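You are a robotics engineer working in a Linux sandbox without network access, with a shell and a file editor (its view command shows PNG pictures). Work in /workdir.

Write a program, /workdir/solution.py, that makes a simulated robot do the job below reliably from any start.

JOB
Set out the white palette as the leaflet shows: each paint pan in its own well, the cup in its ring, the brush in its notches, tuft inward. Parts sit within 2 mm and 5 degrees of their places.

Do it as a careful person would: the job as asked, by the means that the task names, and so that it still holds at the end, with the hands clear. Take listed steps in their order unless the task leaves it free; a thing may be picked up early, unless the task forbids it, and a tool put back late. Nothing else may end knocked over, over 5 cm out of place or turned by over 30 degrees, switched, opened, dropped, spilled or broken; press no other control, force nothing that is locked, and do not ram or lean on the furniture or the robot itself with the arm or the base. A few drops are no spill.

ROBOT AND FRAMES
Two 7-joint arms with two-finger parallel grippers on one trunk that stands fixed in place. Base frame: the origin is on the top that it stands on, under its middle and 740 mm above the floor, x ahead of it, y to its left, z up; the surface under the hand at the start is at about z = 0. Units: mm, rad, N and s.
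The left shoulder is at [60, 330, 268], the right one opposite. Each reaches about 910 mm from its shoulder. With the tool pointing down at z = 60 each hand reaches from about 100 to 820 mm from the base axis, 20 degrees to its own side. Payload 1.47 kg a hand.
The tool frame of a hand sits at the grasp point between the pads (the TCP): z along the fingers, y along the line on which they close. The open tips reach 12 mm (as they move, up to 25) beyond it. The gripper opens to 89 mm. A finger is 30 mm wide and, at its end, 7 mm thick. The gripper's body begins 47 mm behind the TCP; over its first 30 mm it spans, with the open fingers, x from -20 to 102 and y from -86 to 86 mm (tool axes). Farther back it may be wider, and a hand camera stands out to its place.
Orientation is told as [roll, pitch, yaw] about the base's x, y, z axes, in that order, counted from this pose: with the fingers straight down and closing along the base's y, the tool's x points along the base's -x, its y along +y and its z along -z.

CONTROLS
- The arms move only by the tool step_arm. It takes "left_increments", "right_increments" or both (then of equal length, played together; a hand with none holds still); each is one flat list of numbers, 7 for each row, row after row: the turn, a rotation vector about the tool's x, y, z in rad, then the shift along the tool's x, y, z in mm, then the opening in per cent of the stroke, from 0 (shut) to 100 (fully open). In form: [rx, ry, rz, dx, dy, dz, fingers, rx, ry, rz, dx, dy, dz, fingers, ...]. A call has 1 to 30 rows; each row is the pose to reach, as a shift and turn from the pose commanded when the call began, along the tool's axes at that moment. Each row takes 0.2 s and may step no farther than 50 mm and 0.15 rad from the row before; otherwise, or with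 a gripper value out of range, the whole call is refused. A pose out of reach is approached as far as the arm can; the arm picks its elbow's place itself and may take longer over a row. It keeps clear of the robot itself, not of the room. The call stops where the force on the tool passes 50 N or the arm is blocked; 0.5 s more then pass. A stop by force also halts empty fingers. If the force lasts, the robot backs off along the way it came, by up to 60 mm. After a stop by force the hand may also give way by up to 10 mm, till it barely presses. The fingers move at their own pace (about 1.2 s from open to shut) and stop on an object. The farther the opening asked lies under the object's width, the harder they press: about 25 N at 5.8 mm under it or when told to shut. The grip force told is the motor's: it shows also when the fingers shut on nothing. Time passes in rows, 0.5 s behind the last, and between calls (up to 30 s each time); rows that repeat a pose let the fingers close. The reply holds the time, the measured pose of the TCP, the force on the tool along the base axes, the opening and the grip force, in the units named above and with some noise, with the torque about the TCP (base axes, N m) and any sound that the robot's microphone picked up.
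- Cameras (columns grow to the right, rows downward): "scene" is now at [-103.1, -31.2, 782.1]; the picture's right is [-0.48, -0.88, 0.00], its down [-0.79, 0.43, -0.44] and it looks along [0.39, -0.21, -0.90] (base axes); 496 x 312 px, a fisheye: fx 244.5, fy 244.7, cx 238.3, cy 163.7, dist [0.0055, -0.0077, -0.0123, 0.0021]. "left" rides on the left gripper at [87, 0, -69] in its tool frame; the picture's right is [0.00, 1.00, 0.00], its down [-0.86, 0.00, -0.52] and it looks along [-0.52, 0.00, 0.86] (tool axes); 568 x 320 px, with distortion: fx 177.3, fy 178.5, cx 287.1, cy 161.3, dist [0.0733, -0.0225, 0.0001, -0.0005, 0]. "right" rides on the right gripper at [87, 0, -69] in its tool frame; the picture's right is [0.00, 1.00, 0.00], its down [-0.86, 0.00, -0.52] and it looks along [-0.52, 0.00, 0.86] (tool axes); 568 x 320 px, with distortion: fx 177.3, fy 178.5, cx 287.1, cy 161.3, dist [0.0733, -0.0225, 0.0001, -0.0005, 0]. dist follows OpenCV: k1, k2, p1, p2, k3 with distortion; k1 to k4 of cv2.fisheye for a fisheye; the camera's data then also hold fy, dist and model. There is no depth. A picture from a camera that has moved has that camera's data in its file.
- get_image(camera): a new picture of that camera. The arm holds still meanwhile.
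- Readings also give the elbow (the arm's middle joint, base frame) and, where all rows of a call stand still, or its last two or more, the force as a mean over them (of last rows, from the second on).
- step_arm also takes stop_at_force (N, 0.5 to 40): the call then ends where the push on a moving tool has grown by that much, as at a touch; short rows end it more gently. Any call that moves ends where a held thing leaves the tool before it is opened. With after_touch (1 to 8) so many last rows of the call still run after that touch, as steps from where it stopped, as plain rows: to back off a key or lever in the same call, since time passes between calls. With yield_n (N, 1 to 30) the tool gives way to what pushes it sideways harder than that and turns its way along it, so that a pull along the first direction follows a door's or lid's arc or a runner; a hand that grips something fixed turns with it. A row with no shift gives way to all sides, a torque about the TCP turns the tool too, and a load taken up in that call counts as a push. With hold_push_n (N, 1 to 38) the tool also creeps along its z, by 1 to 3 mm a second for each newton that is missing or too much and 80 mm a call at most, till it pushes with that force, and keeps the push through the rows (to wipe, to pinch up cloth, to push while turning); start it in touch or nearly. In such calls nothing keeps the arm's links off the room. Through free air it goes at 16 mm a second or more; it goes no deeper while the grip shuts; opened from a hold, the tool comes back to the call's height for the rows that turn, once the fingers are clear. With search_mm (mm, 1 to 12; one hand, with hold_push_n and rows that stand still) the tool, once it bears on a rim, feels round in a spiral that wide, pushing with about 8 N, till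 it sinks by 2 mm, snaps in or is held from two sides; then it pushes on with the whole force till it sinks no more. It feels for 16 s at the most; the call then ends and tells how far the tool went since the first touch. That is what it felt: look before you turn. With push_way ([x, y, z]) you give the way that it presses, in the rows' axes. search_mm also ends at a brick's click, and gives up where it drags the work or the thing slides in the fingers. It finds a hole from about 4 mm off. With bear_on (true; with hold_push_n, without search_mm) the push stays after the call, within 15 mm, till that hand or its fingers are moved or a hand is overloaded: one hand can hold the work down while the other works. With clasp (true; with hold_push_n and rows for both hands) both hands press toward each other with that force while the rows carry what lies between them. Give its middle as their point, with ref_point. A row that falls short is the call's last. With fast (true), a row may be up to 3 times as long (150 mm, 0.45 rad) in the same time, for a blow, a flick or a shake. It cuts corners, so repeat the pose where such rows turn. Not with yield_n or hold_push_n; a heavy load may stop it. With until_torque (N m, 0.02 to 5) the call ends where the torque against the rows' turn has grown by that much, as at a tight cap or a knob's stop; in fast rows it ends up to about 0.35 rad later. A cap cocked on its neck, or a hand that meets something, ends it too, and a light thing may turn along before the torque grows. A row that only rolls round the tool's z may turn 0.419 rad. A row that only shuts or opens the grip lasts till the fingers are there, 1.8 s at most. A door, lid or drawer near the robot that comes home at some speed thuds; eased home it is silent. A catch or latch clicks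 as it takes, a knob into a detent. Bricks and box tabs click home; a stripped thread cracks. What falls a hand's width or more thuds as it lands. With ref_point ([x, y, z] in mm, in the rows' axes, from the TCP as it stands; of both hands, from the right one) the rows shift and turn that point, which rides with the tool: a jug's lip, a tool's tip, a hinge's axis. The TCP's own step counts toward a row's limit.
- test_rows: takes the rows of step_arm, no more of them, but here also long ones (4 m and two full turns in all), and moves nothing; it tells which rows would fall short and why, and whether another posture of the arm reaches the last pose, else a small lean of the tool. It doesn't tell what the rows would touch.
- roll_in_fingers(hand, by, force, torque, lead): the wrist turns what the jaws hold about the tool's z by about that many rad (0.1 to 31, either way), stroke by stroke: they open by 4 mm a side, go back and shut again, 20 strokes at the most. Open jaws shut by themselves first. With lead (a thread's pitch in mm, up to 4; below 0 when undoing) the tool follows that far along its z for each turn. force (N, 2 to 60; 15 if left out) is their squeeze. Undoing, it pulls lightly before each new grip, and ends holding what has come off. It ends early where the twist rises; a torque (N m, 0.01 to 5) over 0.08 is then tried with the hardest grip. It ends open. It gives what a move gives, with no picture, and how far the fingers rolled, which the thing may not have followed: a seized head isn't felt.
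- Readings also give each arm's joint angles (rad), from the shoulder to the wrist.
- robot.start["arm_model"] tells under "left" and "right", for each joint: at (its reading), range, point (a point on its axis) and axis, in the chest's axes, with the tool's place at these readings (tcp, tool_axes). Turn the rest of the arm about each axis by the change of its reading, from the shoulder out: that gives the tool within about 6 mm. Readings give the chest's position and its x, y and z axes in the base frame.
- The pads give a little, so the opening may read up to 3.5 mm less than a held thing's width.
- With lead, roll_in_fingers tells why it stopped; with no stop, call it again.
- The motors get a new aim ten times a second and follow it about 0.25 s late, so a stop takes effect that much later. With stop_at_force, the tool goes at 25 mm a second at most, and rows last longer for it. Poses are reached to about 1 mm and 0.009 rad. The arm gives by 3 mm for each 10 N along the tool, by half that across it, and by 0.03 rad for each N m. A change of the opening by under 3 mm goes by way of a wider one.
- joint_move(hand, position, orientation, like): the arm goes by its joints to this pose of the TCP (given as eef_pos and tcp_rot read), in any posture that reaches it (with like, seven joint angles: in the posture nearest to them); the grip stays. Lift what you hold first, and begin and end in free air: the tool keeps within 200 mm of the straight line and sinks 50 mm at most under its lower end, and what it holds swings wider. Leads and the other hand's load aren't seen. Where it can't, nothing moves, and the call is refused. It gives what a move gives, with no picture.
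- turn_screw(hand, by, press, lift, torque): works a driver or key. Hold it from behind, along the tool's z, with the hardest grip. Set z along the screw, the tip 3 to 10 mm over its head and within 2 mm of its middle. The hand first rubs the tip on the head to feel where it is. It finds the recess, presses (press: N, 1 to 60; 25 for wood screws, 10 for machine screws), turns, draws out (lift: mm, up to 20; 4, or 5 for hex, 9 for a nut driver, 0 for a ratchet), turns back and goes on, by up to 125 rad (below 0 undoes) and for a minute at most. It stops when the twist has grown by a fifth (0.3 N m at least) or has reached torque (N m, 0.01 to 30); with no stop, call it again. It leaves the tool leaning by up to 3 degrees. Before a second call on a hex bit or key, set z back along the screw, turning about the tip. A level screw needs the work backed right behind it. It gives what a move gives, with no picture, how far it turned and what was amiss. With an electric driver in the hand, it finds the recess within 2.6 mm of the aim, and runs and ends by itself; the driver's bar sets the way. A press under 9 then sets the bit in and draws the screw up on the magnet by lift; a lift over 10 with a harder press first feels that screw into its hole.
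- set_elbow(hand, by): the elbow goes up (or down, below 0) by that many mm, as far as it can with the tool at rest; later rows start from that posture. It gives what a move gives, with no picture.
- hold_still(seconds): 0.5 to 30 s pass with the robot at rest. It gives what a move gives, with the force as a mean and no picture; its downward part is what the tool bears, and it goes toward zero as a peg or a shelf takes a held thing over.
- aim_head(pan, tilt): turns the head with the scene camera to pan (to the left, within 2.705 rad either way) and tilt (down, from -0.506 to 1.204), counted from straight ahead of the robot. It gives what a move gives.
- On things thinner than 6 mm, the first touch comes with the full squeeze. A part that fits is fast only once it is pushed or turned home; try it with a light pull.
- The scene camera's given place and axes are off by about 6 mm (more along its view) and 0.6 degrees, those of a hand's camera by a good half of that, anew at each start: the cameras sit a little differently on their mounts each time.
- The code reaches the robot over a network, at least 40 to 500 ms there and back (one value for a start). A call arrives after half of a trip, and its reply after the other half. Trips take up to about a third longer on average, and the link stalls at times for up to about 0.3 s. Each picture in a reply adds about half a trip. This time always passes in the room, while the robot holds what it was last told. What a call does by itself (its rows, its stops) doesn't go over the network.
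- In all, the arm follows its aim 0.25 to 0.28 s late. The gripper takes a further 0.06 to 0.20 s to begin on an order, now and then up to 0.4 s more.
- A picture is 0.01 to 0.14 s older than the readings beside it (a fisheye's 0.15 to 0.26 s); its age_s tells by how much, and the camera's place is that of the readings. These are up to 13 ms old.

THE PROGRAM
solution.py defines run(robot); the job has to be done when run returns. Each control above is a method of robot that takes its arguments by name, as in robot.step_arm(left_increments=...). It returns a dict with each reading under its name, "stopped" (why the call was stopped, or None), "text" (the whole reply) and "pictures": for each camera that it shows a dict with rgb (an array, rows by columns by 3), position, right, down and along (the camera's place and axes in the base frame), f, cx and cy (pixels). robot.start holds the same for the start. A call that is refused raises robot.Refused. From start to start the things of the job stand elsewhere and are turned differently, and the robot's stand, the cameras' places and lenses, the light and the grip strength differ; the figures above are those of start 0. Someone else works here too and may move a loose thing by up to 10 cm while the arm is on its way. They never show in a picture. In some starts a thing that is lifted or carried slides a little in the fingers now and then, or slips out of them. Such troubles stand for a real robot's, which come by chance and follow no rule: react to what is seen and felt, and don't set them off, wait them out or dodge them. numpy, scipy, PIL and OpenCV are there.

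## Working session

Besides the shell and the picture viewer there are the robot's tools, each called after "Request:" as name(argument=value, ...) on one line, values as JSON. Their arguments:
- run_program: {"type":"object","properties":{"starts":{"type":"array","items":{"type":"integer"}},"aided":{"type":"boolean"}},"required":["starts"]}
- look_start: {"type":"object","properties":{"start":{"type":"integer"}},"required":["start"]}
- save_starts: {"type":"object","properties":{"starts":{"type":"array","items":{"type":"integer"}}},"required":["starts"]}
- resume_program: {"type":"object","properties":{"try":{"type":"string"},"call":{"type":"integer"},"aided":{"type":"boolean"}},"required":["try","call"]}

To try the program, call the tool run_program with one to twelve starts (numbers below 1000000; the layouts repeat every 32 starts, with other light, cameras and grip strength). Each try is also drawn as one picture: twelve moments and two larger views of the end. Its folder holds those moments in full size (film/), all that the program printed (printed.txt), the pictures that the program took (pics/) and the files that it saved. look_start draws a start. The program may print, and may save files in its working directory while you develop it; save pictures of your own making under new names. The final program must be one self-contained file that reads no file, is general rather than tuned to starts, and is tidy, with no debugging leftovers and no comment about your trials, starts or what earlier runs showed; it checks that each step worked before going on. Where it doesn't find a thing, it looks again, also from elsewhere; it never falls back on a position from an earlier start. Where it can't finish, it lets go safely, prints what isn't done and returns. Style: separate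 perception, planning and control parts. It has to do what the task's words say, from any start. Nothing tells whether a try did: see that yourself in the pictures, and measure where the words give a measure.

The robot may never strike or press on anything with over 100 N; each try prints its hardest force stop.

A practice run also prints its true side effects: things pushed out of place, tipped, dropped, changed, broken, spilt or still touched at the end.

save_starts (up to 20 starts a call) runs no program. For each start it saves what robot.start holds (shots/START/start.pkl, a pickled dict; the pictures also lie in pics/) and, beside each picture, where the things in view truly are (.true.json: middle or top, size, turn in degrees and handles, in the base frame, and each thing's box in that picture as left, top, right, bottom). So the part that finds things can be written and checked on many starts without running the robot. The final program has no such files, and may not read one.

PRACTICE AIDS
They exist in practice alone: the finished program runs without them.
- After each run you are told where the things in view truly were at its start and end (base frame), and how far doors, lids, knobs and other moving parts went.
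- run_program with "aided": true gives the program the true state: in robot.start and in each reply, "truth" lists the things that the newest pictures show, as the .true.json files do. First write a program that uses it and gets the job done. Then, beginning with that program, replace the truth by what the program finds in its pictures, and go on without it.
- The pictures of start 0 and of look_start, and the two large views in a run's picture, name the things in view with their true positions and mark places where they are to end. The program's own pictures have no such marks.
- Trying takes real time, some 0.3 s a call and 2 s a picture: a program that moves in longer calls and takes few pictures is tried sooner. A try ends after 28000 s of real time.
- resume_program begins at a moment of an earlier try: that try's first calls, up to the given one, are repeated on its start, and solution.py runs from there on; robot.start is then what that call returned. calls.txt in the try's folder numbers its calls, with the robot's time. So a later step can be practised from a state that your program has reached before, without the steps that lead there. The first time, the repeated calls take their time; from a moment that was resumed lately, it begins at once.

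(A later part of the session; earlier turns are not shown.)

```bash
cd /workdir && cat src/p0_job.py src/p1*.py
```

```text
"""Sets out the watercolour palette as its leaflet shows.

Lengths are in mm and poses are 4x4 matrices. Joint angles are in rad, other angles in degrees.
"""
import contextlib
import copy
import functools
import itertools
from dataclasses import dataclass, field

import cv2
import numpy as np
from numpy.linalg import inv, norm
from scipy import ndimage, optimize, special
from scipy.sparse.csgraph import dijkstra
from scipy.spatial.distance import cdist
from scipy.spatial.transform import Rotation


# ======================================================================================
# Geometry and the job
# ======================================================================================

def pose(x=0.0, y=0.0, z=0.0, yaw=0.0, pitch=0.0):
    matrix = np.eye(4)
    matrix[:3, :3] = Rotation.from_euler("ZY", [yaw, pitch], degrees=True).as_matrix()
    matrix[:3, 3] = x, y, z
    return matrix


def twist(shift, turn):
    """The pose made of a shift and a rotation vector in rad."""
    matrix = np.eye(4)
    matrix[:3, :3] = Rotation.from_rotvec(turn).as_matrix()
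    matrix[:3, 3] = shift
    return matrix


def carry(frame, points):
    return np.asarray(points, float) @ frame[:3, :3].T + frame[:3, 3]


def raised(frame, height):
    return pose(z=height) @ frame


def yaw_of(frame):
    return np.degrees(np.arctan2(frame[1, 0], frame[0, 0]))


def tilt_of(frame):
    return np.degrees(np.arccos(np.clip(frame[2, 2], -1, 1)))


def apart(a, b):
    """Level distance between two poses."""
    return norm(a[:2, 3] - b[:2, 3])


def unit(vectors):
    return vectors / (norm(vectors, axis=-1, keepdims=True) + 1e-12)


def box(length, width, low, high, x=0.0, y=0.0):
    return np.array([(x + i * length / 2, y + j * width / 2, z)
                     for z in (low, high) for i in (-1, 1) for j in (-1, 1)])


def drum(radius, *heights, count=28):
    angles = np.arange(count) * 2 * np.pi / count
    return np.array([(radius * np.cos(a), radius * np.sin(a), z) for z in heights for a in angles])


def spindle(*sections):
    """Points on a round body along x, from its (x, radius) sections."""
    return np.vstack([drum(radius, x, count=12)[:, [2, 0, 1]] for x, radius in sections])


@dataclass(eq=False)
class Kind:
    """The shape of a sort of part and the ways to hold it, in the part's own frame."""
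    layers: list        # convex patches of one colour each, in the order in which they are drawn
    shape: np.ndarray   # corners of its convex hull
    balls: np.ndarray   # spheres (x, y, z, radius) that cover it
    grips: list         # (yaw of the tool, width between the pads)
    alike: list         # yaws that leave the part as it was
    grip_x: float       # where along x it is held
    tips: float         # height of the fingertips in a grip
    top: float
    lying: float = 0.0      # height of its origin when it lies on a flat surface
    sink: float = 0.0       # depth of its seat in the palette
    leeway: tuple = None    # distance and angle by which it may be seen off its place
    shading: float = 1.0    # how far brightness counts beside hue when it is matched to a picture
    rolled: "Kind" = None   # what a toppled part is after the quarter turn that brings its +x side up
    roll: np.ndarray = None     # its frame before that turn, given in the frame after it

    def body(self, frame):
        return carry(frame, self.shape)


PAN = Kind(layers=[box(19, 30, 0, 10.5), box(19, 30, 10.5, 10.5), box(16.6, 27.6, 10.5, 11)],
           shape=box(19, 30, 0, 11), balls=np.array([[0, -6, 5, 14], [0, 6, 5, 14]]),
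           grips=[(90, 19), (0, 30)], alike=[0, 180],
           grip_x=0, tips=5.5, top=10.5, sink=4, leeway=(2.0, 7))
CUP = Kind(layers=[drum(20, 26, 34), drum(20, 34), drum(17.8, 34)],
           shape=drum(20, 0, 34), balls=np.array([[0, 0, 17, 26]]),
           grips=[(0, 40)], alike=list(range(0, 360, 30)),
           grip_x=0, tips=14, top=34, sink=5, leeway=(2.5, 7), shading=0.2)
BRUSH = Kind(layers=[spindle((56, 3.2), (64, 3.8), (79.5, 0.4)),
                     spindle((-79.5, 2.2), (-62.5, 4.5), (36, 4.5)), spindle((36, 4.5), (56, 3.3))],
             shape=spindle((-79.5, 2.2), (-62.5, 4.5), (64, 4.5), (79.5, 0.4)),
             balls=np.array([[x, 0, 0, 8] for x in range(-75, 76, 15)]),
             grips=[(0, 9), (180, 9)], alike=[0],
             grip_x=-12, tips=-7, top=4.5, lying=4.5, sink=6.5, leeway=(1.3, 3), shading=0.15)


def toppled_pan(depth, width, height, rolled, yaw=0):
    shape = box(depth, width, 0, height)
    return Kind(layers=[shape, shape[4:]], shape=shape, balls=np.array([[0, 0, height / 2, 19]]),
                grips=[(0, width), (180, width), (90, depth), (270, depth)], alike=[0],
                grip_x=0, tips=max(height - 13, 5), top=height,
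                rolled=rolled, roll=pose(yaw=yaw) @ pose(height / 2, 0, depth / 2, pitch=-90))


# A pan that has fallen over; on its side or its end it has the paint toward +x.
PAN_ON_SIDE = toppled_pan(11, 30, 19, PAN)
PAN_ON_END = toppled_pan(11, 19, 30, PAN, 90)
PAN_UPTURNED = toppled_pan(19, 30, 11, PAN_ON_SIDE)
TOPPLED = [PAN_UPTURNED, PAN_ON_SIDE, PAN_ON_END]

# Colours in a picture that is balanced on the table; the paints stand in the leaflet's order.
TABLE_COLOUR = np.array([82.0, 104.0, 94.0])
WHITE = np.array([215.0, 220.0, 222.0])
PAINTS = {"yellow": (217, 197, 54), "orange": (222, 108, 56), "red": (189, 62, 64),
          "pink": (220, 122, 168), "purple": (114, 76, 168), "blue": (64, 80, 176),
          "teal": (63, 164, 179), "green": (80, 147, 83), "beige": (200, 172, 126),
          "brown": (97, 65, 55), "grey": (130, 137, 148), "black": (58, 59, 62)}

# The palette's frame lies under its middle, with x toward the ring and y toward the notches.
PLATE_LENGTH, PLATE_WIDTH, PLATE_TOP = 270.0, 150.0, 16.0
WELL_SIZE, PAINT_SIZE = (20.3, 31.3), (16.6, 27.6)
MIXING_WELL = (90.0, 50.0, PLATE_TOP, 68.4, 34.4)
PALETTE_BODY = [box(PLATE_LENGTH, PLATE_WIDTH, 0, PLATE_TOP),
                box(8, 22, 0, 30, -90, 52), box(8, 22, 0, 30, -20, 52),
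                drum(25, 0, 21) + [103, -26, 0]]
PLACES = {name: pose(-112 + 33 * (i % 6), -50 * (i // 6), 12) for i, name in enumerate(PAINTS)}
PLACES.update(cup=pose(103, -26, 16), brush=pose(-43, 52, 28))
# The brush starts on a rest, given here in the brush's frame.
REST_HEIGHT = 15.0
REST_BODY = box(92, 29, -REST_HEIGHT, 2.5, x=-14.5)
KINDS = {**dict.fromkeys(PAINTS, PAN), "cup": CUP, "brush": BRUSH}

HANDS = ("left", "right")
CAMERA_MOUNT = np.array([87.0, 0.0, -69.0])
CAMERA_SLANT = 31.1
TOOL_DOWN = np.diag([-1.0, 1.0, -1.0, 1.0])
STROKE = 89.0


def tip_depth(opening):
    """How far the fingertips reach beyond the TCP."""
    return np.interp(opening, [0, 8, 20, 30, 36, 45, 62, 89],
                     [24.6, 25.1, 25.3, 24.9, 24.6, 23.7, 20.8, 12.2])


def turned_like(kind, found, wanted):
    """Of the poses that a part's symmetry makes the same, the one nearest to the wanted one."""
    yaw = yaw_of(inv(found) @ wanted)
    period = 360 / len(kind.alike)
    return found @ pose(yaw=yaw if kind is CUP else period * round(yaw / period))


def squared(held, meant):
    """A part's pose in the tool's frame after the pads have centred it and turned it square."""
    square = meant.copy()
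    square[[0, 2], 3] = held[[0, 2], 3]
    return square


def difference(a, b):
    """Distance and angle between two poses."""
    offset = inv(a) @ b
    return norm(offset[:3, 3]), np.degrees(Rotation.from_matrix(offset[:3, :3]).magnitude())


def is_near(a, b, distance, angle):
    return all(np.less(difference(a, b), (distance, angle)))


# ======================================================================================
# Perception
# ======================================================================================

# A lens holds a camera's corrections: shift, turn, share of the focal length, centre.
LENS_SPREAD = np.array([3, 3, 7, 0.007, 0.007, 0.007, 0.01, 2, 2])


def finger_blocks(opening):
    """Convex blocks that cover both fingers, in the tool's frame."""
    inner, tip = opening / 2, tip_depth(opening)
    blocks = [box(30, 8, tip - 20, tip, y=inner + 4), box(32, 13, tip - 62, tip - 18, y=inner + 6.5),
              np.vstack([box(38, 16, tip - 62, tip - 44, y=inner + 11), box(38, 56, -88, -78, y=inner / 2 + 34)])]
    return blocks + [block * [1, -1, 1] for block in blocks]


class View:
    """A picture with its camera; for a hand's camera also the tool's pose, its opening and its load."""

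    def __init__(self, picture, lens=None, tool=None, opening=None, load=()):
        self.picture = picture
        self.rgb = picture["rgb"].astype(np.float32)
        self.axes = np.array([picture["right"], picture["down"], picture["along"]])
        self.origin = np.array(picture["position"])
        self.lens = np.zeros(len(LENS_SPREAD)) if lens is None else lens
        self.tool, self.load = tool, list(load)
        self.palette = None     # its pose, if this view gave it
        self.hidden = np.zeros(self.rgb.shape[:2], bool)
        if tool is not None:
            self.hidden = self.cover([carry(tool, block) for block in finger_blocks(opening)], 2)
            self.hidden[-20:] = True

    def seen_in(self, frame):
        """The same view with its camera's place given in another frame."""
        view = copy.copy(self)
        view.origin, view.axes = carry(inv(frame), self.origin), self.axes @ frame[:3, :3]
        return view

    def rays(self, points, lens=None):
        """Points in the camera's frame."""
        lens = self.lens if lens is None else lens
        local = (np.asarray(points, float) - self.origin) @ self.axes.T - lens[:3]
        return local @ Rotation.from_rotvec(lens[3:6]).as_matrix()

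    def optics(self, lens=None):
        lens = self.lens if lens is None else lens
        picture = self.picture
        return (np.array([picture["f"], picture["fy"]]) * (1 + lens[6]),
                np.array([picture["cx"], picture["cy"]]) + lens[7:9])

    def project(self, points, lens=None):
        """Pixels of points; those behind the camera land far outside the picture."""
        ray, k = self.rays(points, lens), self.picture["dist"]
        if self.picture["model"] == "fisheye":
            angle = np.arctan2(norm(ray[..., :2], axis=-1, keepdims=True), ray[..., 2:])
            flat = unit(ray[..., :2]) * angle * np.polyval([*k[3::-1], 1], np.minimum(angle, 1.3) ** 2)
        else:
            flat = ray[..., :2] / np.maximum(ray[..., 2:], 1.0)
            square = np.minimum((flat ** 2).sum(-1, keepdims=True), 3.2)
            skew = np.array([k[3], k[2]])
            flat = flat * (np.polyval([k[4], k[1], k[0], 1], square) + 2 * (flat @ skew)[..., None]) + square * skew
        focal, centre = self.optics(lens)
        return flat * focal + centre

    def straighten(self, pixels):
        """Where a pinhole camera would show these pixels of a hand's camera."""
        focal, centre = self.optics()
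        flat = ((pixels - centre) / focal)[:, None]
        return cv2.undistortPoints(flat, np.eye(3), np.asarray(self.picture["dist"], float))[:, 0] * focal[0]

    def pinhole(self, points):
        ray = self.rays(points)
        return ray[:, :2] / np.maximum(ray[:, 2:], 1.0) * self.optics()[0][0]

    def cover(self, bodies, margin=0):
        """Mask of the pixels that convex bodies cover."""
        mask = np.zeros(self.rgb.shape[:2], np.uint8)
        for body in bodies:
            corners = np.clip(self.project(body), -3000, 3000).round().astype(np.int32)
            cv2.fillConvexPoly(mask, cv2.convexHull(corners), 1)
        return cv2.dilate(mask, cv2.getStructuringElement(cv2.MORPH_ELLIPSE, (2 * margin + 1,) * 2)) > 0

    def sample(self, image, points):
        """An image's values at a grid of points; zero outside the picture."""
        pixels = np.clip(self.project(points), -9, 9999).astype(np.float32)
        return cv2.remap(image.astype(np.float32), pixels[..., 0], pixels[..., 1], cv2.INTER_LINEAR)

    def shows(self, points):
        return self.sample(~self.hidden, np.reshape(points, (1, -1, 3)))[0] > 0.99

    def table_share(self, points):
        return self.sample(self.table, np.reshape(points, (1, -1, 3))).mean()

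    def shows_bare(self, corners):
        """Whether an area of the table is bare, as far as the fingers and their load leave it in sight."""
        area = self.cover([corners], 2) & ~self.hidden & ~self.cover(self.load, 4)
        return self.table[area].sum() >= 0.8 * area.sum()

    def surroundings(self, reach, cell):
        """A grid over the table below the camera."""
        return Grid(self.origin[:2] - reach, self.origin[:2] + reach, cell)

    def range_to(self, frame):
        return norm(frame[:3, 3] - self.origin)

    def table(self):
        """Mask of the bare green table."""
        level = np.log(cv2.GaussianBlur(self.rgb, (0, 0), 1.0) + 4)
        green = level[..., 1] - (level[..., 0] + level[..., 2]) / 2
        warmth = level[..., 0] - level[..., 2]
        mask = (green > 0.085) & (green < 0.27) & (level[..., 1] > np.log(26)) & ~self.hidden
        return mask & (abs(warmth - np.median(warmth[mask])) < 0.13) if mask.any() else mask

    def balanced(self):
        """The picture with its colour cast and exposure taken out by the table's colour."""
        return self.rgb * TABLE_COLOUR / np.median(self.rgb[self.table], axis=0) if self.table.any() else self.rgb

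    def white(self):
        """Mask of what is bright and colourless."""
        colours = self.balanced
        return (colours.min(axis=2) > 125) & (np.ptp(colours, axis=2) < 0.16 * colours.max(axis=2)) & ~self.hidden

    def white_warmth(self):
        return np.median(tone(self.balanced[self.white])[:, 1]) if self.white.any() else 0.0

    def paleness(self):
        return np.log(cv2.GaussianBlur(self.balanced.min(axis=2), (0, 0), 0.5) + 15)

    def spline(self):
        return ndimage.spline_filter(self.rgb.mean(axis=2, dtype=float))


class Grid:
    """A level grid of points over the table: rows along x, columns along y."""

    def __init__(self, low, high, cell):
        self.low, self.cell = np.array(low, float), cell
        self.xy = np.stack(np.meshgrid(*[np.arange(a, b, cell) for a, b in zip(low, high)], indexing="ij"), -1)
        self.shape = self.xy.shape[:2]

    def at(self, height):
        return np.dstack([self.xy, np.full(self.shape, height)])

    def read(self, values, points):
        """The values of the cells under points."""
        cells = np.clip(((points[..., :2] - self.low) / self.cell).round().astype(int), 0, np.array(self.shape) - 1)
        return values[cells[..., 0], cells[..., 1]]

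    def footprint(self, body, margin=0.0):
        mask = np.zeros(self.shape, np.uint8)
        corners = cv2.convexHull(((body[:, :2] - self.low) / self.cell)[:, ::-1].round().astype(np.int32))
        cv2.fillConvexPoly(mask, corners, 1)
        cv2.polylines(mask, [corners], True, 1, 1 + 2 * round(margin / self.cell))
        return mask > 0


# ---- Parts ---------------------------------------------------------------------------

ON_SURFACE = (8, 8, 0, 0, 0, 25)
AT_ANY_HEIGHT = (8, 8, 10, 0, 0, 25)


@dataclass
class Fit:
    pose: np.ndarray
    colours: np.ndarray     # of the kind's layers
    score: float            # share of the patch's contrast that the shape explains


def weigh(kind, differences):
    return differences - (1 - kind.shading) * differences.mean(axis=1, keepdims=True)


class Patch:
    """The pixels of a view on and around a part, and the background behind it."""

    def __init__(self, view, kind, frame, blur, band, masked):
        self.view = view
        bodies = [carry(frame, layer) for layer in kind.layers]
        usable = ~(view.hidden | view.cover(masked, 1))
        body = view.cover(bodies, band - 1)
        rows, columns = np.nonzero(view.cover(bodies, band) & usable)
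        image = cv2.GaussianBlur(view.balanced, (0, 0), blur) if blur else view.balanced
        outside = (usable & ~body).astype(np.float32)
        spread = cv2.GaussianBlur(np.dstack([image * outside[..., None], outside]), (0, 0), 3)[rows, columns]
        self.seen = image[rows, columns]
        self.background = (spread[:, :3] + 1e-3 * TABLE_COLOUR) / (spread[:, 3:] + 1e-3)
        self.size = len(rows)
        self.pixels = view.straighten(np.c_[columns, rows].astype(float)) if self.size else None

    def match(self, kind, frame, softness):
        """Draws the part with the colours that fit best; gives what is left over, and the colours."""
        shares = np.ones((self.size, 1))
        for layer in kind.layers:
            corners = self.view.pinhole(carry(frame, layer))
            corners = corners[cv2.convexHull(corners.astype(np.float32), returnPoints=False)[:, 0]]
            inward = unit(np.roll(corners, -1, axis=0) - corners) @ [[0, 1], [-1, 0]]
            depth = (self.pixels @ inward.T - (corners * inward).sum(1)).min(axis=1, keepdims=True)
            covered = special.ndtr(depth / softness)
            shares = np.hstack([shares * (1 - covered), covered])
        wanted = self.seen - shares[:, :1] * self.background
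        expected = np.outer(np.arange(shares.shape[1]) > 0, 0.75 * WHITE)
        colours = np.linalg.solve(shares.T @ shares + 0.1 * np.eye(len(expected)), shares.T @ wanted + 0.1 * expected)
        return weigh(kind, wanted - shares @ colours), colours[1:]


def fit_part(kind, views, guess, spread=ON_SURFACE, axes=None, masked=(), rough=True):
    """Moves a part's pose until its drawing matches the views; None if they don't show it.

    spread tells how far it may shift along and turn about the axes (its own, unless given).
    """
    spread = np.array(spread, float)
    spread[3] *= kind is not BRUSH
    spread[5] *= kind is not CUP
    free = np.flatnonzero(spread)
    pivot = guess.copy()
    pivot[:3, :3] = (guess if axes is None else axes)[:3, :3]
    pivot[:3, 3] = carry(guess, [0, 0, kind.top])
    hold = inv(pivot) @ guess

    def placed(x):
        change = np.zeros(6)
        change[free] = x[:-1]
        return pivot @ twist(change[:3], np.radians(change[3:])) @ hold

    def errors(x):
        frame = placed(x)
        left = [patch.match(kind, frame, np.hypot(x[-1], blur))[0].ravel() / 12 for patch in patches]
        return np.concatenate(left + [x[:-1] / spread[free], [(x[-1] - 0.9) * 4]])

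    x = np.r_[np.zeros(len(free)), 0.9]
    for blur, band in [(2.0, 7), (0.8, 4), (0, 3)][0 if rough else 1:]:
        patches = [Patch(view, kind, placed(x), blur, band, masked) for view in views]
        patches = [patch for patch in patches if patch.size > 40]
        if not patches:
            return None
        slopes = lambda x: optimize.approx_fprime(x, errors, 0.02)
        x = optimize.least_squares(errors, x, slopes, loss="soft_l1", ftol=1e-3, max_nfev=12).x
    matches = [patch.match(kind, placed(x), abs(x[-1])) for patch in patches]
    left = sum((rest ** 2).sum() for rest, _ in matches)
    contrast = sum((weigh(kind, patch.seen - patch.background) ** 2).sum() for patch in patches)
    return Fit(placed(x), np.median([colours for _, colours in matches], axis=0), 1 - left / contrast)


def tone(rgb):
    """Lightness, warmth and greenness of colours, scaled so that distances tell paints apart."""
    red, green, blue = np.moveaxis(np.log(np.maximum(rgb, 0) + 15), -1, 0)
    return np.stack([(red + green + blue) / 4, red - blue, 2 * green - red - blue], -1).astype(np.float32)


PAINT_TONES = tone(np.array(list(PAINTS.values())))


def blobs(grid, mask, least_area):
    """Centre, direction, length and width of each connected region of a mask."""
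    labels, _ = ndimage.label(mask)
    for label, window in enumerate(ndimage.find_objects(labels), 1):
        cells = grid.xy[window][labels[window] == label]
        if len(cells) * grid.cell ** 2 >= least_area:
            centre = cells.mean(axis=0)
            _, sizes, (along, _) = np.linalg.svd(cells - centre, full_matrices=False)
            yield centre, along, *(sizes * np.sqrt(12 / len(cells)))


def suggest_pans(view, grid, height):
    """Poses of patches that have a paint's colour and about its size."""
    points = grid.at(height + PAN.top)
    tones = tone(view.sample(cv2.GaussianBlur(view.balanced, (0, 0), 0.6), points))
    references = np.vstack([PAINT_TONES, tone(np.array([TABLE_COLOUR * 0.6, TABLE_COLOUR, TABLE_COLOUR * 1.5, WHITE]))])
    nearest = np.argmin([((tones - reference) ** 2).sum(-1) for reference in references], axis=0)
    nearest[view.sample(~view.hidden, points) < 0.99] = -1
    if height:
        nearest[(nearest == list(PAINTS).index("grey")) & ~is_bluish(tones, [view])] = -1
    found = []
    for index in range(len(PAINTS)):
        mask = ndimage.binary_opening(nearest == index, np.ones((4, 4)))
        found += [pose(*centre, height, np.degrees(np.arctan2(along[1], along[0])) + 90)
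                  for centre, along, length, width in blobs(grid, mask, 150) if 16 < length < 48 and width < 36]
    return found


def suggest_cups(view, grid, height):
    """Poses of blue rings as wide as the cup's rim."""
    tones = tone(view.sample(view.balanced, grid.at(height + CUP.top)))
    blue = np.clip(-tones[..., 1] - 0.15, 0, 0.25)
    radius = norm(np.indices((25, 25)) - 12, axis=0) * grid.cell
    rim, inside = (radius > 17) & (radius < 21), radius < 13
    score = cv2.filter2D(blue, -1, (rim / rim.sum() - inside / inside.sum()).astype(np.float32))
    peaks = (score == ndimage.maximum_filter(score, 21)) & (score > 0.06)
    return [pose(*xy, height) for xy in grid.xy[peaks][np.argsort(-score[peaks])[:3]]]


def suggest_brushes(view, grid, height):
    """Poses of slim red bars as long as the handle, each way round."""
    tones = tone(view.sample(view.balanced, grid.at(height)))
    mask = (tones[..., 2] < -0.3) & (tones[..., 1] > 0.15)
    return [pose(*(centre + 21 * way), height, np.degrees(np.arctan2(way[1], way[0])))
            for centre, along, length, width in blobs(grid, mask, 450) if 85 < length < 150 and width < 20
            for way in (along, -along)]


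def seam_contrast(kind, view, places, yaw):
    """How well a view shows, at each of some places, a box with a bright top and a dark seam round it; 1 at best."""
    x, y, z = kind.shape.max(axis=0)
    levels = []
    for margin in (-2.0, 2.2):
        points = [point for share in (-0.7, -0.25, 0.25, 0.7) for sign in (-1, 1)
                  for point in [(sign * (x + margin), share * y, z), (share * x, sign * (y + margin), z)]]
        levels.append(view.sample(view.paleness, places[:, None] + carry(pose(yaw=yaw), points)))
    return np.clip((levels[0] - levels[1]) / 0.1, -2, 1).mean(axis=1)


def suggest_toppled(kind, views, places):
    """How well all views show a toppled pan at the best of some places, and its pose."""
    yaws = range(0, 180, 12)
    scores = np.mean([[seam_contrast(kind, view, places, yaw) for yaw in yaws] for view in views], axis=0)
    turn, place = np.unravel_index(scores.argmax(), scores.shape)
    return scores.max(), pose(*places[place], yaws[turn])


def paint_ahead(kind, views, frame):
    """Of the two poses of a toppled pan that look alike from above, the one with the darker side toward +x."""
    def paleness(turned):
        view = max(views, key=lambda view: unit(view.origin - turned[:3, 3]) @ turned[:3, 0])
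        points = box(0, 8, 0.35 * kind.top, 0.65 * kind.top, x=kind.shape[:, 0].max())
        return np.median(view.sample(view.paleness, carry(turned, points)[None]))

    return min(frame, frame @ pose(yaw=180), key=paleness)


SUGGEST = {PAN: suggest_pans, CUP: suggest_cups, BRUSH: suggest_brushes}


def nearest_paint(colour):
    return list(PAINTS)[norm(PAINT_TONES - tone(colour), axis=1).argmin()]


def could_be(name, fit):
    """Whether no other paint is much nearer to the colour seen."""
    distances = dict(zip(PAINTS, norm(PAINT_TONES - tone(fit.colours[-1]), axis=1)))
    return name not in PAINTS or distances[name] < min(distances.values()) + 0.15


def is_bluish(tones, views):
    """Grey paint is a little bluer than the white plate, which tells it from shadows and empty wells."""
    return tones[..., 1] < np.median([view.white_warmth for view in views]) - 0.035


def is_convincing(kind, fit, on_plate=()):
    """Whether a fitted shape has the colours of its kind; on_plate are its views if it lies on the palette."""
    if fit is None or fit.score < 0.6:
        return False
    if kind is PAN:
        _, rim, paint = fit.colours
        distances = norm(PAINT_TONES - tone(paint), axis=1)
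        if on_plate:
            return distances.min() < 0.55 and (nearest_paint(paint) != "grey" or is_bluish(tone(paint), on_plate))
        colourless = nearest_paint(paint) in ("grey", "black")
        if colourless and (paint.max() > min(rim.min() - 25, 175) or norm(tone(paint)[1:]) > 0.22):
            return False
        return 70 < rim.min() and rim.max() < 380 and np.ptp(rim) < 0.22 * rim.max() and distances.min() < 0.55
    if kind is CUP:
        _, rim, inside = tone(fit.colours)
        return fit.colours[1].min() > 40 and rim[1] < min(-0.25, inside[1] - 0.15) and abs(inside[2]) < 0.2
    _, handle, ferrule = tone(fit.colours)
    return handle[2] < -0.3 and ferrule[1] > 0.2 and ferrule[2] > -0.05
```

```bash
cd /workdir && cat src/p2*.py src/p3*.py
```

```text
# ---- The palette ---------------------------------------------------------------------

def palette_edges():
    """Points on the plate's outline, its wells' rims and the paints' borders, the way to their dark side, and names."""
    rectangles = [("outline", 0, 0, PLATE_TOP, PLATE_LENGTH, PLATE_WIDTH), ("well", *MIXING_WELL)]
    for name in PAINTS:
        x, y, z = PLACES[name][:3, 3]
        rectangles += [("well", x, y, PLATE_TOP, *WELL_SIZE), (name, x, y, z + PAN.top, *PAINT_SIZE)]
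    points, normals, names = [], [], []
    for name, x, y, z, *size in rectangles:
        for axis, sign in itertools.product((0, 1), (-1, 1)):
            across, along = np.eye(3)[axis] * sign, np.eye(3)[1 - axis]
            for share in np.linspace(-0.5, 0.5, round(size[1 - axis] / 5) + 1)[1:-1]:
                points.append([x, y, z] + across * size[axis] / 2 + along * share * size[1 - axis])
                normals.append(across if name == "outline" else -across)
                names.append(name)
    return np.array(points), np.array(normals), np.array(names)


EDGE_POINTS, EDGE_NORMALS, EDGE_NAMES = palette_edges()
ON_OUTLINE, ON_PAINT = EDGE_NAMES == "outline", np.isin(EDGE_NAMES, list(PAINTS))


@dataclass
class Edges:
    """The palette's edge points that a view should show, and the steps in brightness found for them."""
    chosen: np.ndarray      # indices of the points
    points: np.ndarray      # in the palette's frame
    pixels: np.ndarray      # of the steps
    across: np.ndarray      # their directions
    found: np.ndarray
    noise: np.ndarray       # in pixels

    def misses(self, view, frame, lens):
        return ((view.project(carry(frame, self.points), lens) - self.pixels) * self.across).sum(1)


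@dataclass
class PaletteFit:
    pose: np.ndarray
    lens: np.ndarray
    holds: bool = False
    marks: int = 0          # number of points inside the outline that lie on an edge
    doubt: float = np.inf   # how far the edges leave the pose open, in mm


def find_edges(view, frame, lens, reach, scene):
    """Searches across the palette's edges for the step from bright to dark."""
    points, normals = carry(frame, EDGE_POINTS), EDGE_NORMALS @ frame[:3, :3].T
    pixels = view.project(points, lens)
    along = unit(view.project(points + 0.1 * np.cross([0, 0, 1], normals), lens) - pixels)
    across = along @ [[0, 1], [-1, 0]]
    across *= np.sign(((view.project(points + 0.1 * normals, lens) - pixels) * across).sum(1, keepdims=True))
    side = ON_OUTLINE * ((view.project(points * [1, 1, 0], lens) - pixels) * across).sum(1)
    steps = np.arange(-reach - 2, reach + 2.01, 0.25)
    lines = pixels[:, None] + steps[:, None] * across[:, None]

    def is_clear(bodies):
        mask = (view.hidden | view.cover(bodies, 1)).astype(np.uint8)
        return ~ndimage.map_coordinates(mask, lines.T[::-1], order=0, cval=1).any(axis=0)

    standing, pans = scene.covering(view, frame)
    expected = np.where(ON_PAINT, np.isin(EDGE_NAMES, list(scene.seated)), is_clear(pans)) & is_clear(standing)
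    steep = unit(view.origin - points)[:, 2] > np.where(ON_PAINT, 0.5, 0.35)
    chosen = np.flatnonzero(expected & steep & ((side < 2) | (side > reach + 2)))
    strips = lines[chosen, :, None] + np.array([[-1], [0], [1]]) * along[chosen, None, None]
    profiles = ndimage.map_coordinates(view.spline, strips.T[::-1], mode="nearest", prefilter=False).mean(axis=0).T
    fall = -4 * ndimage.gaussian_filter1d(profiles, 1.5, axis=1, order=1)
    peak = fall[:, 8:-8].argmax(axis=1) + 8
    before, top, after = (fall[np.arange(len(chosen)), peak + i] for i in (-1, 0, 1))
    offsets = steps[peak] + 0.125 * (before - after) / (before - 2 * top + after - 1e-9)
    found = (top > np.where(ON_OUTLINE & (side < 2), 8, 2.5)[chosen]) & (top >= before) & (top >= after)
    # A side of the plate that shows only as a sliver blurs into one step with the top's edge.
    lowered = EDGE_POINTS - np.outer((side > 0) & (side < 2), [0, 0, PLATE_TOP / 2])
    return Edges(chosen, lowered[chosen], pixels[chosen] + offsets[:, None] * across[chosen], across[chosen],
                 found, np.where(ON_PAINT | (side > 0), 0.8, 0.3)[chosen])


def fit_palette(views, guess, scene, reaches=(3, 2, 1.5), free_lens=False):
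    """Moves the palette's pose, and the views' common lens if it is free, until its edges match."""
    spread = np.r_[10, 10, 0.1, LENS_SPREAD if free_lens else []]
    x = np.r_[0, 0, 0, views[0].lens if free_lens else []]

    def state(x):
        return guess @ pose(x[0], x[1], 0, np.degrees(x[2])), x[3:] if free_lens else None

    def misses(x):
        return np.concatenate([edges.misses(view, *state(x)) for view, edges in zip(views, seen)])

    for reach in reaches:
        seen = [find_edges(view, *state(x), reach, scene) for view in views]
        found, noise = np.concatenate([(edges.found, edges.noise) for edges in seen], axis=1)
        if found.sum() < 15:
            return PaletteFit(guess, views[0].lens)
        slopes = optimize.approx_fprime(x, misses, spread * 1e-3) * spread
        miss, step = misses(x), np.zeros(len(x))
        for _ in range(12):
            weights = found / (noise ** 2 + ((miss + slopes @ step) * 1.5 / reach) ** 2)
            normal = slopes.T @ (weights[:, None] * slopes) + np.eye(len(x))
            step = -np.linalg.solve(normal, slopes.T @ (weights * miss) + x / spread)
        x = x + step * spread
    fit = PaletteFit(*state(x), holds=True, doubt=10 * np.sqrt(np.diag(inv(normal))[:2].max()))
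    for view, edges in zip(views, seen):
        hit = edges.found & (abs(edges.misses(view, *state(x))) < 0.6 + edges.noise)
        outer, inner = hit[ON_OUTLINE[edges.chosen]], hit[~ON_OUTLINE[edges.chosen]]
        fit.holds &= outer.sum() >= 0.65 * len(outer) - 1 and inner.sum() >= 0.5 * len(inner) - 1
        fit.marks += inner.sum()
    return fit


def suggest_palettes(view, grid):
    """Poses of white rectangles of the plate's size with table around them, the likeliest first."""
    points = grid.at(PLATE_TOP)
    contrast = view.sample(view.white, points) - view.sample(view.table, points)
    half = round(180 / grid.cell)
    offsets = (np.indices((2 * half + 1,) * 2).transpose(1, 2, 0) - half) * grid.cell
    yaws, scores = np.arange(0, 180, 3), []
    for yaw in yaws:
        depth = (np.array([PLATE_LENGTH, PLATE_WIDTH]) / 2 - abs(offsets @ pose(yaw=yaw)[:2, :2])).min(-1)
        kernel = np.tanh(depth / 3) * np.where(depth > 0, 0.3 + np.exp(-abs(depth) / 12), depth > -22)
        scores.append(cv2.filter2D(contrast, -1, (kernel / abs(kernel).sum()).astype(np.float32),
                                   borderType=cv2.BORDER_CONSTANT))
    best = np.max(scores, axis=0)
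    peaks = (best == ndimage.maximum_filter(best, 25)) & (best > 0.35)
    found = zip(best[peaks], grid.xy[peaks], yaws[np.argmax(scores, axis=0)[peaks]])
    return [pose(*xy, 0, yaw) for _, xy, yaw in sorted(found, key=lambda peak: -peak[0])]


# ---- The room and what lies in it ----------------------------------------------------

FAR = 80.0
DIRECTIONS = np.array([pose(yaw=yaw, pitch=-rise)[:3, 0] for rise in (-25, 0, 20, 45, 70)
                       for yaw in np.arange(0, 360, 22.5)] + [[0, 0, 1], [0, 0, -1]])


class Solid:
    """A convex obstacle, held as the planes that enclose it."""

    def __init__(self, corners, frame=np.eye(4)):
        corners = carry(frame, corners)
        self.normals = DIRECTIONS @ frame[:3, :3].T
        self.offsets = (corners @ self.normals.T).max(axis=0)
        self.low, self.high = corners.min(axis=0), corners.max(axis=0)


def gaps(solids, balls):
    """How far each sphere (x, y, z, radius) is from the nearest solid, up to FAR."""
    centres, radii = balls.reshape(-1, 4)[:, :3], balls.reshape(-1, 4)[:, 3]
    lows, highs = centres.T - radii - FAR, centres.T + radii + FAR
    result = np.full(len(radii), FAR)
    for solid in solids:
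        near = np.flatnonzero((lows < solid.high[:, None]).all(axis=0) & (highs > solid.low[:, None]).all(axis=0))
        outside = (centres[near] @ solid.normals.T - solid.offsets).max(axis=1)
        result[near] = np.minimum(result[near], outside - radii[near])
    return result.reshape(balls.shape[:-1])


TABLE = Solid(box(4000, 4000, -50, 0))
LOW_CLUTTER = Solid(box(4000, 4000, -50, 20))
HEAD_POST = [Solid(drum(48, 0, 25)), Solid(box(76, 56, 0, 290)), Solid(drum(90, 720, 880), pose(-120)),
             Solid(np.vstack([box(76, 56, 230, 290), box(60, 56, 720, 720, x=-120)]))]
LEAFLET_HEIGHT, LEAFLET_LEAN, LEAFLETS_BEYOND = 272.0, 96.0, 300.0


class Room:
    """The walls and the standing leaflets, judged by where the bare table has been seen."""

    def __init__(self):
        self.grid = Grid((-200, -1000), (950, 1400), 5)
        self.bare = np.zeros(self.grid.shape, bool)
        self.flat = np.zeros(self.grid.shape, bool)
        self.tall = self.back = self.left = self.solids = None

    def add(self, view):
        points = self.grid.at(0)
        table = cv2.morphologyEx(view.table.astype(np.uint8), cv2.MORPH_CLOSE, np.ones((2, 2)))
        table = cv2.erode(table, cv2.getStructuringElement(cv2.MORPH_ELLIPSE, (7, 7)))
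        self.bare |= (view.sample(table, points) > 0.99) & (unit(view.origin - points)[..., 2] > 0.45)
        self.rebuild()

    def rebuild(self):
        x, y = self.grid.xy[:, 0, 0], self.grid.xy[0, :, 1]
        table = ndimage.binary_opening(self.bare, np.ones((4, 4)))
        self.back, self.left = x[table.any(axis=1)].max() - 5, y[table.any(axis=0)].max() - 5
        unknown = ndimage.binary_opening(~(self.bare | self.flat), np.ones((15, 15)))
        self.tall = unknown & (x > LEAFLETS_BEYOND)[:, None]
        self.solids = [Solid(box(200, 4000, -50, 2000, x=self.back + 100)),
                       Solid(box(4000, 200, -50, 2000, y=self.left + 100))]
        fronts = x[self.tall.argmax(axis=0)].reshape(-1, 6).min(axis=1) - 5
        feet = ndimage.minimum_filter1d(np.where(y[::6] < self.left - 30, fronts, self.back), 3)
        for side, front, foot in zip(y[::6], fronts, feet):
            if side < self.left - 30 and front < self.back - 60:
                ridge = max(front, foot + LEAFLET_LEAN)
                step = LEAFLET_HEIGHT * np.clip((front - foot) / LEAFLET_LEAN, 0, 1)
                section = [(front, 0), (front, step), (ridge, LEAFLET_HEIGHT), (self.back, LEAFLET_HEIGHT), (self.back, 0)]
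                self.solids.append(Solid([(a, side + b, z) for a, z in section for b in (-4, 29)]))

    def is_open(self, frame):
        """Whether a place lies on the table and clear of the leaflets."""
        inside = frame[0, 3] < self.back and frame[1, 3] < self.left
        return inside and not self.grid.read(self.tall, carry(frame, drum(20, 0))).all()


SAME_THING = 18.0   # sightings that lie nearer together show one part


@dataclass(eq=False)
class Thing:
    """A loose part."""
    kind: Kind
    pose: np.ndarray
    seen_from: float = np.inf                       # range of the view that gave the pose
    tones: list = field(default_factory=list)       # of a pan's paint, one for each sighting

    @property
    def body(self):
        return self.kind.body(self.pose)


class Scene:
    """All that is known of the room, the palette and the parts."""

    def __init__(self):
        self.room = Room()
        self.palette = self.rest = None
        self.things = []
        self.seated = set()

    def place(self, name):
        return self.palette @ PLACES[name]

    def is_over_palette(self, frame):
        if self.palette is None:
            return False
        offset = (inv(self.palette) @ frame)[:2, 3]
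        return all(abs(offset) < np.array([PLATE_LENGTH, PLATE_WIDTH]) / 2)

    def is_on_rest(self, thing):
        is_raised = thing.kind is BRUSH and thing.pose[2, 3] > 10 and not self.is_over_palette(thing.pose)
        return is_raised and (self.rest is None or apart(self.rest, thing.pose) < 50)

    def move(self, thing, frame):
        thing.pose = frame
        if self.is_on_rest(thing):
            self.rest = frame

    def bodies(self, kind, frame):
        """The known bodies beside a part of this kind that is seen at a pose."""
        bodies = [thing.body for thing in self.things if thing.kind is not kind or apart(thing.pose, frame) > SAME_THING]
        bodies += [KINDS[name].body(self.place(name)) for name in self.seated]
        return bodies + ([] if kind is BRUSH or self.rest is None else [carry(self.rest, REST_BODY)])

    def solids(self, without=None):
        """The low obstacles: the palette, the parts and the brush's rest."""
        solids = [Solid(thing.kind.shape, thing.pose) for thing in self.things if thing is not without]
        if self.rest is not None and not (without and self.is_on_rest(without)):
            solids.append(Solid(REST_BODY, self.rest))
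        if self.palette is not None:
            solids += [Solid(body, self.palette) for body in PALETTE_BODY]
            solids += [Solid(KINDS[name].shape, self.place(name)) for name in self.seated]
        return solids

    def covering(self, view, frame):
        """The bodies that may hide edges of the palette, were it at this pose; the seated pans apart."""
        seated = {name: KINDS[name].body(frame @ PLACES[name]) for name in self.seated}
        standing = [carry(frame, body) for body in PALETTE_BODY[1:]] + [thing.body for thing in self.things]
        return (standing + view.load + [body for name, body in seated.items() if name not in PAINTS],
                [body for name, body in seated.items() if name in PAINTS])

    def move_palette(self, frame):
        self.palette = frame
        self.room.flat |= self.room.grid.footprint(carry(frame, PALETTE_BODY[0]), 10)
        self.room.rebuild()

    def find_palette(self, view, free_lens=False):
        """Looks for the palette all over a view."""
        guesses = [guess for guess in suggest_palettes(view, view.surroundings(450, 4))
                   if guess[0, 3] < self.room.back - 180 and guess[1, 3] < self.room.left - 60]
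        fits = [fit_palette([view], guess @ pose(yaw=yaw), self, (8, 6, 4, 3, 2, 1.5), free_lens)
                for guess in guesses[:4] for yaw in (0, 180)]
        fits = [fit for fit in fits if fit.holds and fit.marks > 15 and fit.doubt < (9 if free_lens else 1)]
        if fits:
            self.move_palette(max(fits, key=lambda fit: fit.marks).pose)
        return bool(fits)

    def follow_palette(self, view):
        """Takes the palette's pose from a calibrated view, if the view gives it."""
        if view.shows(carry(self.palette, EDGE_POINTS)).mean() < 0.2:
            return
        fit = fit_palette([view], self.palette, self)
        if not fit.holds and self.find_palette(view):
            fit = fit_palette([view], self.palette, self)
        if fit.holds and fit.marks > 8 and fit.doubt < 0.35:
            self.move_palette(fit.pose)
            view.palette = fit.pose

    def sightings(self, kind, view, on_palette):
        """Fits of the parts of a kind that a view shows on the table or on the palette, the best first."""
        height = PLATE_TOP + kind.lying if on_palette else REST_HEIGHT if kind is BRUSH else 0
        fits = [self.fit_loose(kind, view, guess) for guess in SUGGEST[kind](view, view.surroundings(340, 2), height)
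                if self.is_over_palette(guess) == on_palette and self.is_worth_fitting(kind, guess, view)]
        return sorted((fit for fit in fits if self.is_real(kind, fit, view)), key=lambda fit: -fit.score)

    def fit_loose(self, kind, view, guess, spread=ON_SURFACE):
        return fit_part(kind, [view], guess, spread, masked=self.bodies(kind, guess) + view.load)

    def is_real(self, kind, fit, view):
        """Whether a fit shows a part; dull colours abound, so a pan on the table must have table around it."""
        if fit and kind.rolled:
            return seam_contrast(kind, view, fit.pose[None, :3, 3], yaw_of(fit.pose))[0] > 0.5
        on_palette = bool(fit) and self.is_over_palette(fit.pose)
        if not is_convincing(kind, fit, [view] * on_palette):
            return False
        if on_palette or kind is not PAN:
            return True
        body, width = kind.body(fit.pose), max(1, round(530 / view.range_to(fit.pose)))
        known = self.bodies(kind, fit.pose) + view.load + [carry(self.palette, PALETTE_BODY[0])]
        ring = view.cover([body], 2 + 2 * width) & ~(view.cover([body], 1 + width) | view.hidden | view.cover(known, 2))
        is_dull = nearest_paint(fit.colours[-1]) in ("beige", "brown", "grey", "black")
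        return view.table[ring].sum() >= (0.82 if is_dull else 0.5) * ring.sum()

    def find_parts(self, view):
        """Drops the things that a view shows to be gone, and notes those that it shows on the table."""
        self.things = [thing for thing in self.things if not self.is_gone(thing, view)]
        for kind in (CUP, BRUSH, PAN):
            for fit in self.sightings(kind, view, False)[:None if kind is PAN else 1]:
                self.note(kind, fit, view)

    def find_on_palette(self, name, view):
        """The pose in the palette's frame at which a view shows a part lying on the palette, or None."""
        frames = [inv(self.palette) @ fit.pose for fit in self.sightings(KINDS[name], view, True) if could_be(name, fit)]
        return next((frame for frame in frames if self.can_lie_at(name, frame)), None)

    def fixtures(self):
        """All known bodies that stand on the table or on the plate."""
        return self.bodies(None, self.palette) + [carry(self.palette, body) for body in PALETTE_BODY[1:]]

    def likeliest_toppled(self, views, around, reach):
        """Score, pose and kind of the toppled pan that views show best near a pose."""
        places = Grid(around[:2, 3] - reach, around[:2, 3] + reach, 2).at(0).reshape(-1, 3)
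        places[:, 2] = [(PLATE_TOP - 1) * self.is_over_palette(pose(*place)) for place in places]
        places = places[gaps([Solid(body) for body in self.fixtures()], np.c_[places, np.zeros(len(places))]) > 4]
        suggestions = [(*suggest_toppled(kind, views, places), kind) for kind in TOPPLED if len(places)]
        return max(suggestions, key=lambda suggestion: suggestion[0], default=(0, None, None))

    def white_boxes(self, view):
        """Places on the table where a single view seems to show a toppled pan."""
        grid = view.surroundings(340, 2)
        white = (view.sample(view.white, grid.at(PLATE_TOP)) > 0.5) & ~grid.footprint(carry(self.palette, PALETTE_BODY[0]), 6)
        places = [pose(*centre) for centre, _, length, _ in blobs(grid, white, 120) if length < 50]
        return [place for place in places if self.is_worth_fitting(PAN_UPTURNED, place, view)
                and view.table_share(carry(place, drum(32, 0))) > 0.4 and self.likeliest_toppled([view], place, 16)[0] > 0.85]

    def find_toppled(self, name, views, around):
        """Notes a pan under this name if views from several sides show one that has fallen over near a pose."""
        score, guess, kind = self.likeliest_toppled(views, around, 48)
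        fit = score > 0.76 and fit_part(kind, views, guess, AT_ANY_HEIGHT, masked=self.fixtures(), rough=False)
        debug('toppled', score, kind and TOPPLED.index(kind), kind and guess[:3, 3], fit and (fit.pose[:3, 3], yaw_of(fit.pose), fit.colours.round().tolist()))
        if fit and fit.colours[-1].min() > 140 and np.ptp(fit.colours[-1]) < 30:
            height = np.clip(fit.pose[2, 3], PLATE_TOP - PAN.sink, PLATE_TOP) * self.is_over_palette(guess)
            frame = paint_ahead(kind, views, raised(fit.pose, height - fit.pose[2, 3]))
            self.things.append(Thing(kind, frame, 0, [tone(np.array(PAINTS[name]))]))

    @staticmethod
    def is_gone(thing, view):
        points = carry(thing.pose, box(16, 6, thing.kind.top / 2, thing.kind.top))
        return view.range_to(thing.pose) < 520 and view.table_share(points) > 0.9

    def is_worth_fitting(self, kind, guess, view):
        top = carry(guess, [0, 0, kind.top])
        if view.range_to(guess) > 520 or unit(view.origin - top)[2] < 0.45 or not self.room.is_open(guess):
            return False
        if not view.shows(kind.body(guess)).mean() > 0.7:
            return False
        if not self.is_over_palette(guess) and view.table_share(carry(guess, drum(40, 0))) < 0.2:
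            return False
        return kind is BRUSH or not view.sample(view.cover(self.bodies(kind, guess) + view.load), top[None, None])[0, 0]

    def note(self, kind, fit, view):
        """Merges a sighting with the thing that is known there."""
        known = [thing for thing in self.things if thing.kind is kind and apart(thing.pose, fit.pose) <= SAME_THING]
        thing = known[0] if known else Thing(kind, fit.pose)
        self.things = [other for other in self.things if other not in known] + [thing]
        if view.range_to(fit.pose) < max(1.2 * thing.seen_from, 260):
            self.move(thing, turned_like(kind, fit.pose, thing.pose))
            thing.seen_from = view.range_to(fit.pose)
        thing.tones.append(tone(fit.colours[-1]))
        self.room.flat |= self.room.grid.footprint(thing.body, 10)

    def confirms(self, thing, fit, view):
        """Whether a fit in a close view shows a known thing; for a pan a good fit in its own colour will do."""
        if thing.kind is not PAN or fit is None:
            return self.is_real(thing.kind, fit, view)
        change = norm(tone(fit.colours[-1]) - np.median(thing.tones, axis=0))
        if self.is_real(PAN, fit, view):
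            return change < 0.6
        return change < 0.3 and fit.score > 0.75 and not self.is_over_palette(fit.pose)

    def measure(self, thing, view):
        """Takes a thing's pose from a close view; if the view doesn't show it, the thing is forgotten."""
        fit = self.fit_loose(thing.kind, view, thing.pose)
        if fit and thing.kind is BRUSH and not self.is_over_palette(fit.pose):
            free = self.fit_loose(BRUSH, view, fit.pose, AT_ANY_HEIGHT) or fit
            height = min((BRUSH.lying, REST_HEIGHT), key=lambda height: abs(height - free.pose[2, 3]))
            fit = self.fit_loose(BRUSH, view, raised(free.pose, height - free.pose[2, 3]))
        if not self.confirms(thing, fit, view):
            self.things.remove(thing)
            return False
        self.move(thing, fit.pose)
        return True

    def fit_on_palette(self, name, views, guess, spread):
        """Fits a part in the palette's frame; None if the views don't show it there."""
        kind, views = KINDS[name], [view.seen_in(view.palette) for view in views]
        others = [KINDS[other].body(PLACES[other]) for other in self.seated - {name}]
        fit = fit_part(kind, views, guess, spread, masked=others, rough=kind is BRUSH or guess is not PLACES[name])
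        debug('fit', name, len(views), fit and ((inv(PLACES[name]) @ fit.pose)[:3, 3], np.array(difference(PLACES[name], fit.pose)), float(round(fit.score, 2)), bool(is_convincing(kind, fit, views)), fit.colours.round().astype(int).tolist()))
        return fit if is_convincing(kind, fit, views) and self.can_lie_at(name, fit.pose) else None

    def can_lie_at(self, name, frame):
        """Whether a part at a pose in the palette's frame would neither float nor be sunk in anything."""
        others = [Solid(KINDS[other].shape, PLACES[other]) for other in self.seated - {name}]
        core = carry(frame, np.vstack([box(15, 26, 4, 8), box(15, 0, 4, 8)]))
        is_free = name not in PAINTS or gaps(others, np.c_[core, np.zeros(len(core))]).min() > 0
        return is_free and 7 < frame[2, 3] - KINDS[name].lying < 36

    @staticmethod
    def is_in_place(name, fit):
        kind, place = KINDS[name], PLACES[name]
        if not (fit and could_be(name, fit)):
            return False
        height = fit.pose[2, 3] - place[2, 3]
        return abs(height) < 3.2 and is_near(raised(place, height), turned_like(kind, fit.pose, place), *kind.leeway)

    def note_on_palette(self, name, fit):
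        """Notes a part that lies on the palette as loose, even if it seems to have dropped into its place."""
        kind = KINDS[name]
        frame = raised(fit.pose, max(PLATE_TOP - PAN.sink - fit.pose[2, 3], 0))
        if self.is_in_place(name, fit):
            frame = turned_like(kind, PLACES[name], fit.pose)
        self.things.append(Thing(kind, self.palette @ frame, 0, [tone(fit.colours[-1])]))

    def unseat(self, name, frame):
        """Notes a pan as lying loose at a pose in the palette's frame."""
        self.seated.remove(name)
        self.things.append(Thing(PAN, self.palette @ frame, 0, [tone(np.array(PAINTS[name]))]))

    def judge(self, name, views):
        """Measures a seated part in views from several sides; if it is out of place, it counts as loose again."""
        fit = self.fit_on_palette(name, views, PLACES[name], AT_ANY_HEIGHT)
        if not self.is_in_place(name, fit):
            self.seated.remove(name)
            if fit:
                self.note_on_palette(name, fit)

    def pick_up(self, thing):
        """Forgets a thing that has been taken, and with it the sightings that fit no part."""
        named = self.named().values()
        self.things = [other for other in self.things if other in named and other is not thing]

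    def named(self):
        """The loose things by name; each paint goes to one pan at most."""
        names = [name for name in PAINTS if name not in self.seated]
        pans = [thing for thing in self.things if thing.kind in (PAN, *TOPPLED)]
        result = {}
        if names and pans:
            tones = [np.median(pan.tones, axis=0) for pan in pans]
            distances = cdist(tone(np.array([PAINTS[name] for name in names])), tones)
            costs = np.minimum(distances, 0.5) + [0.04 / len(pan.tones) for pan in pans]
            result = {names[i]: pans[j] for i, j in zip(*optimize.linear_sum_assignment(costs))
                      if distances[i, j] < min(0.5, distances[:, j].min() + 0.12)}
        for name in ("cup", "brush"):
            fitting = [thing for thing in self.things if thing.kind is KINDS[name]]
            if fitting and name not in self.seated:
                result[name] = max(fitting, key=lambda thing: len(thing.tones))
        return result
```

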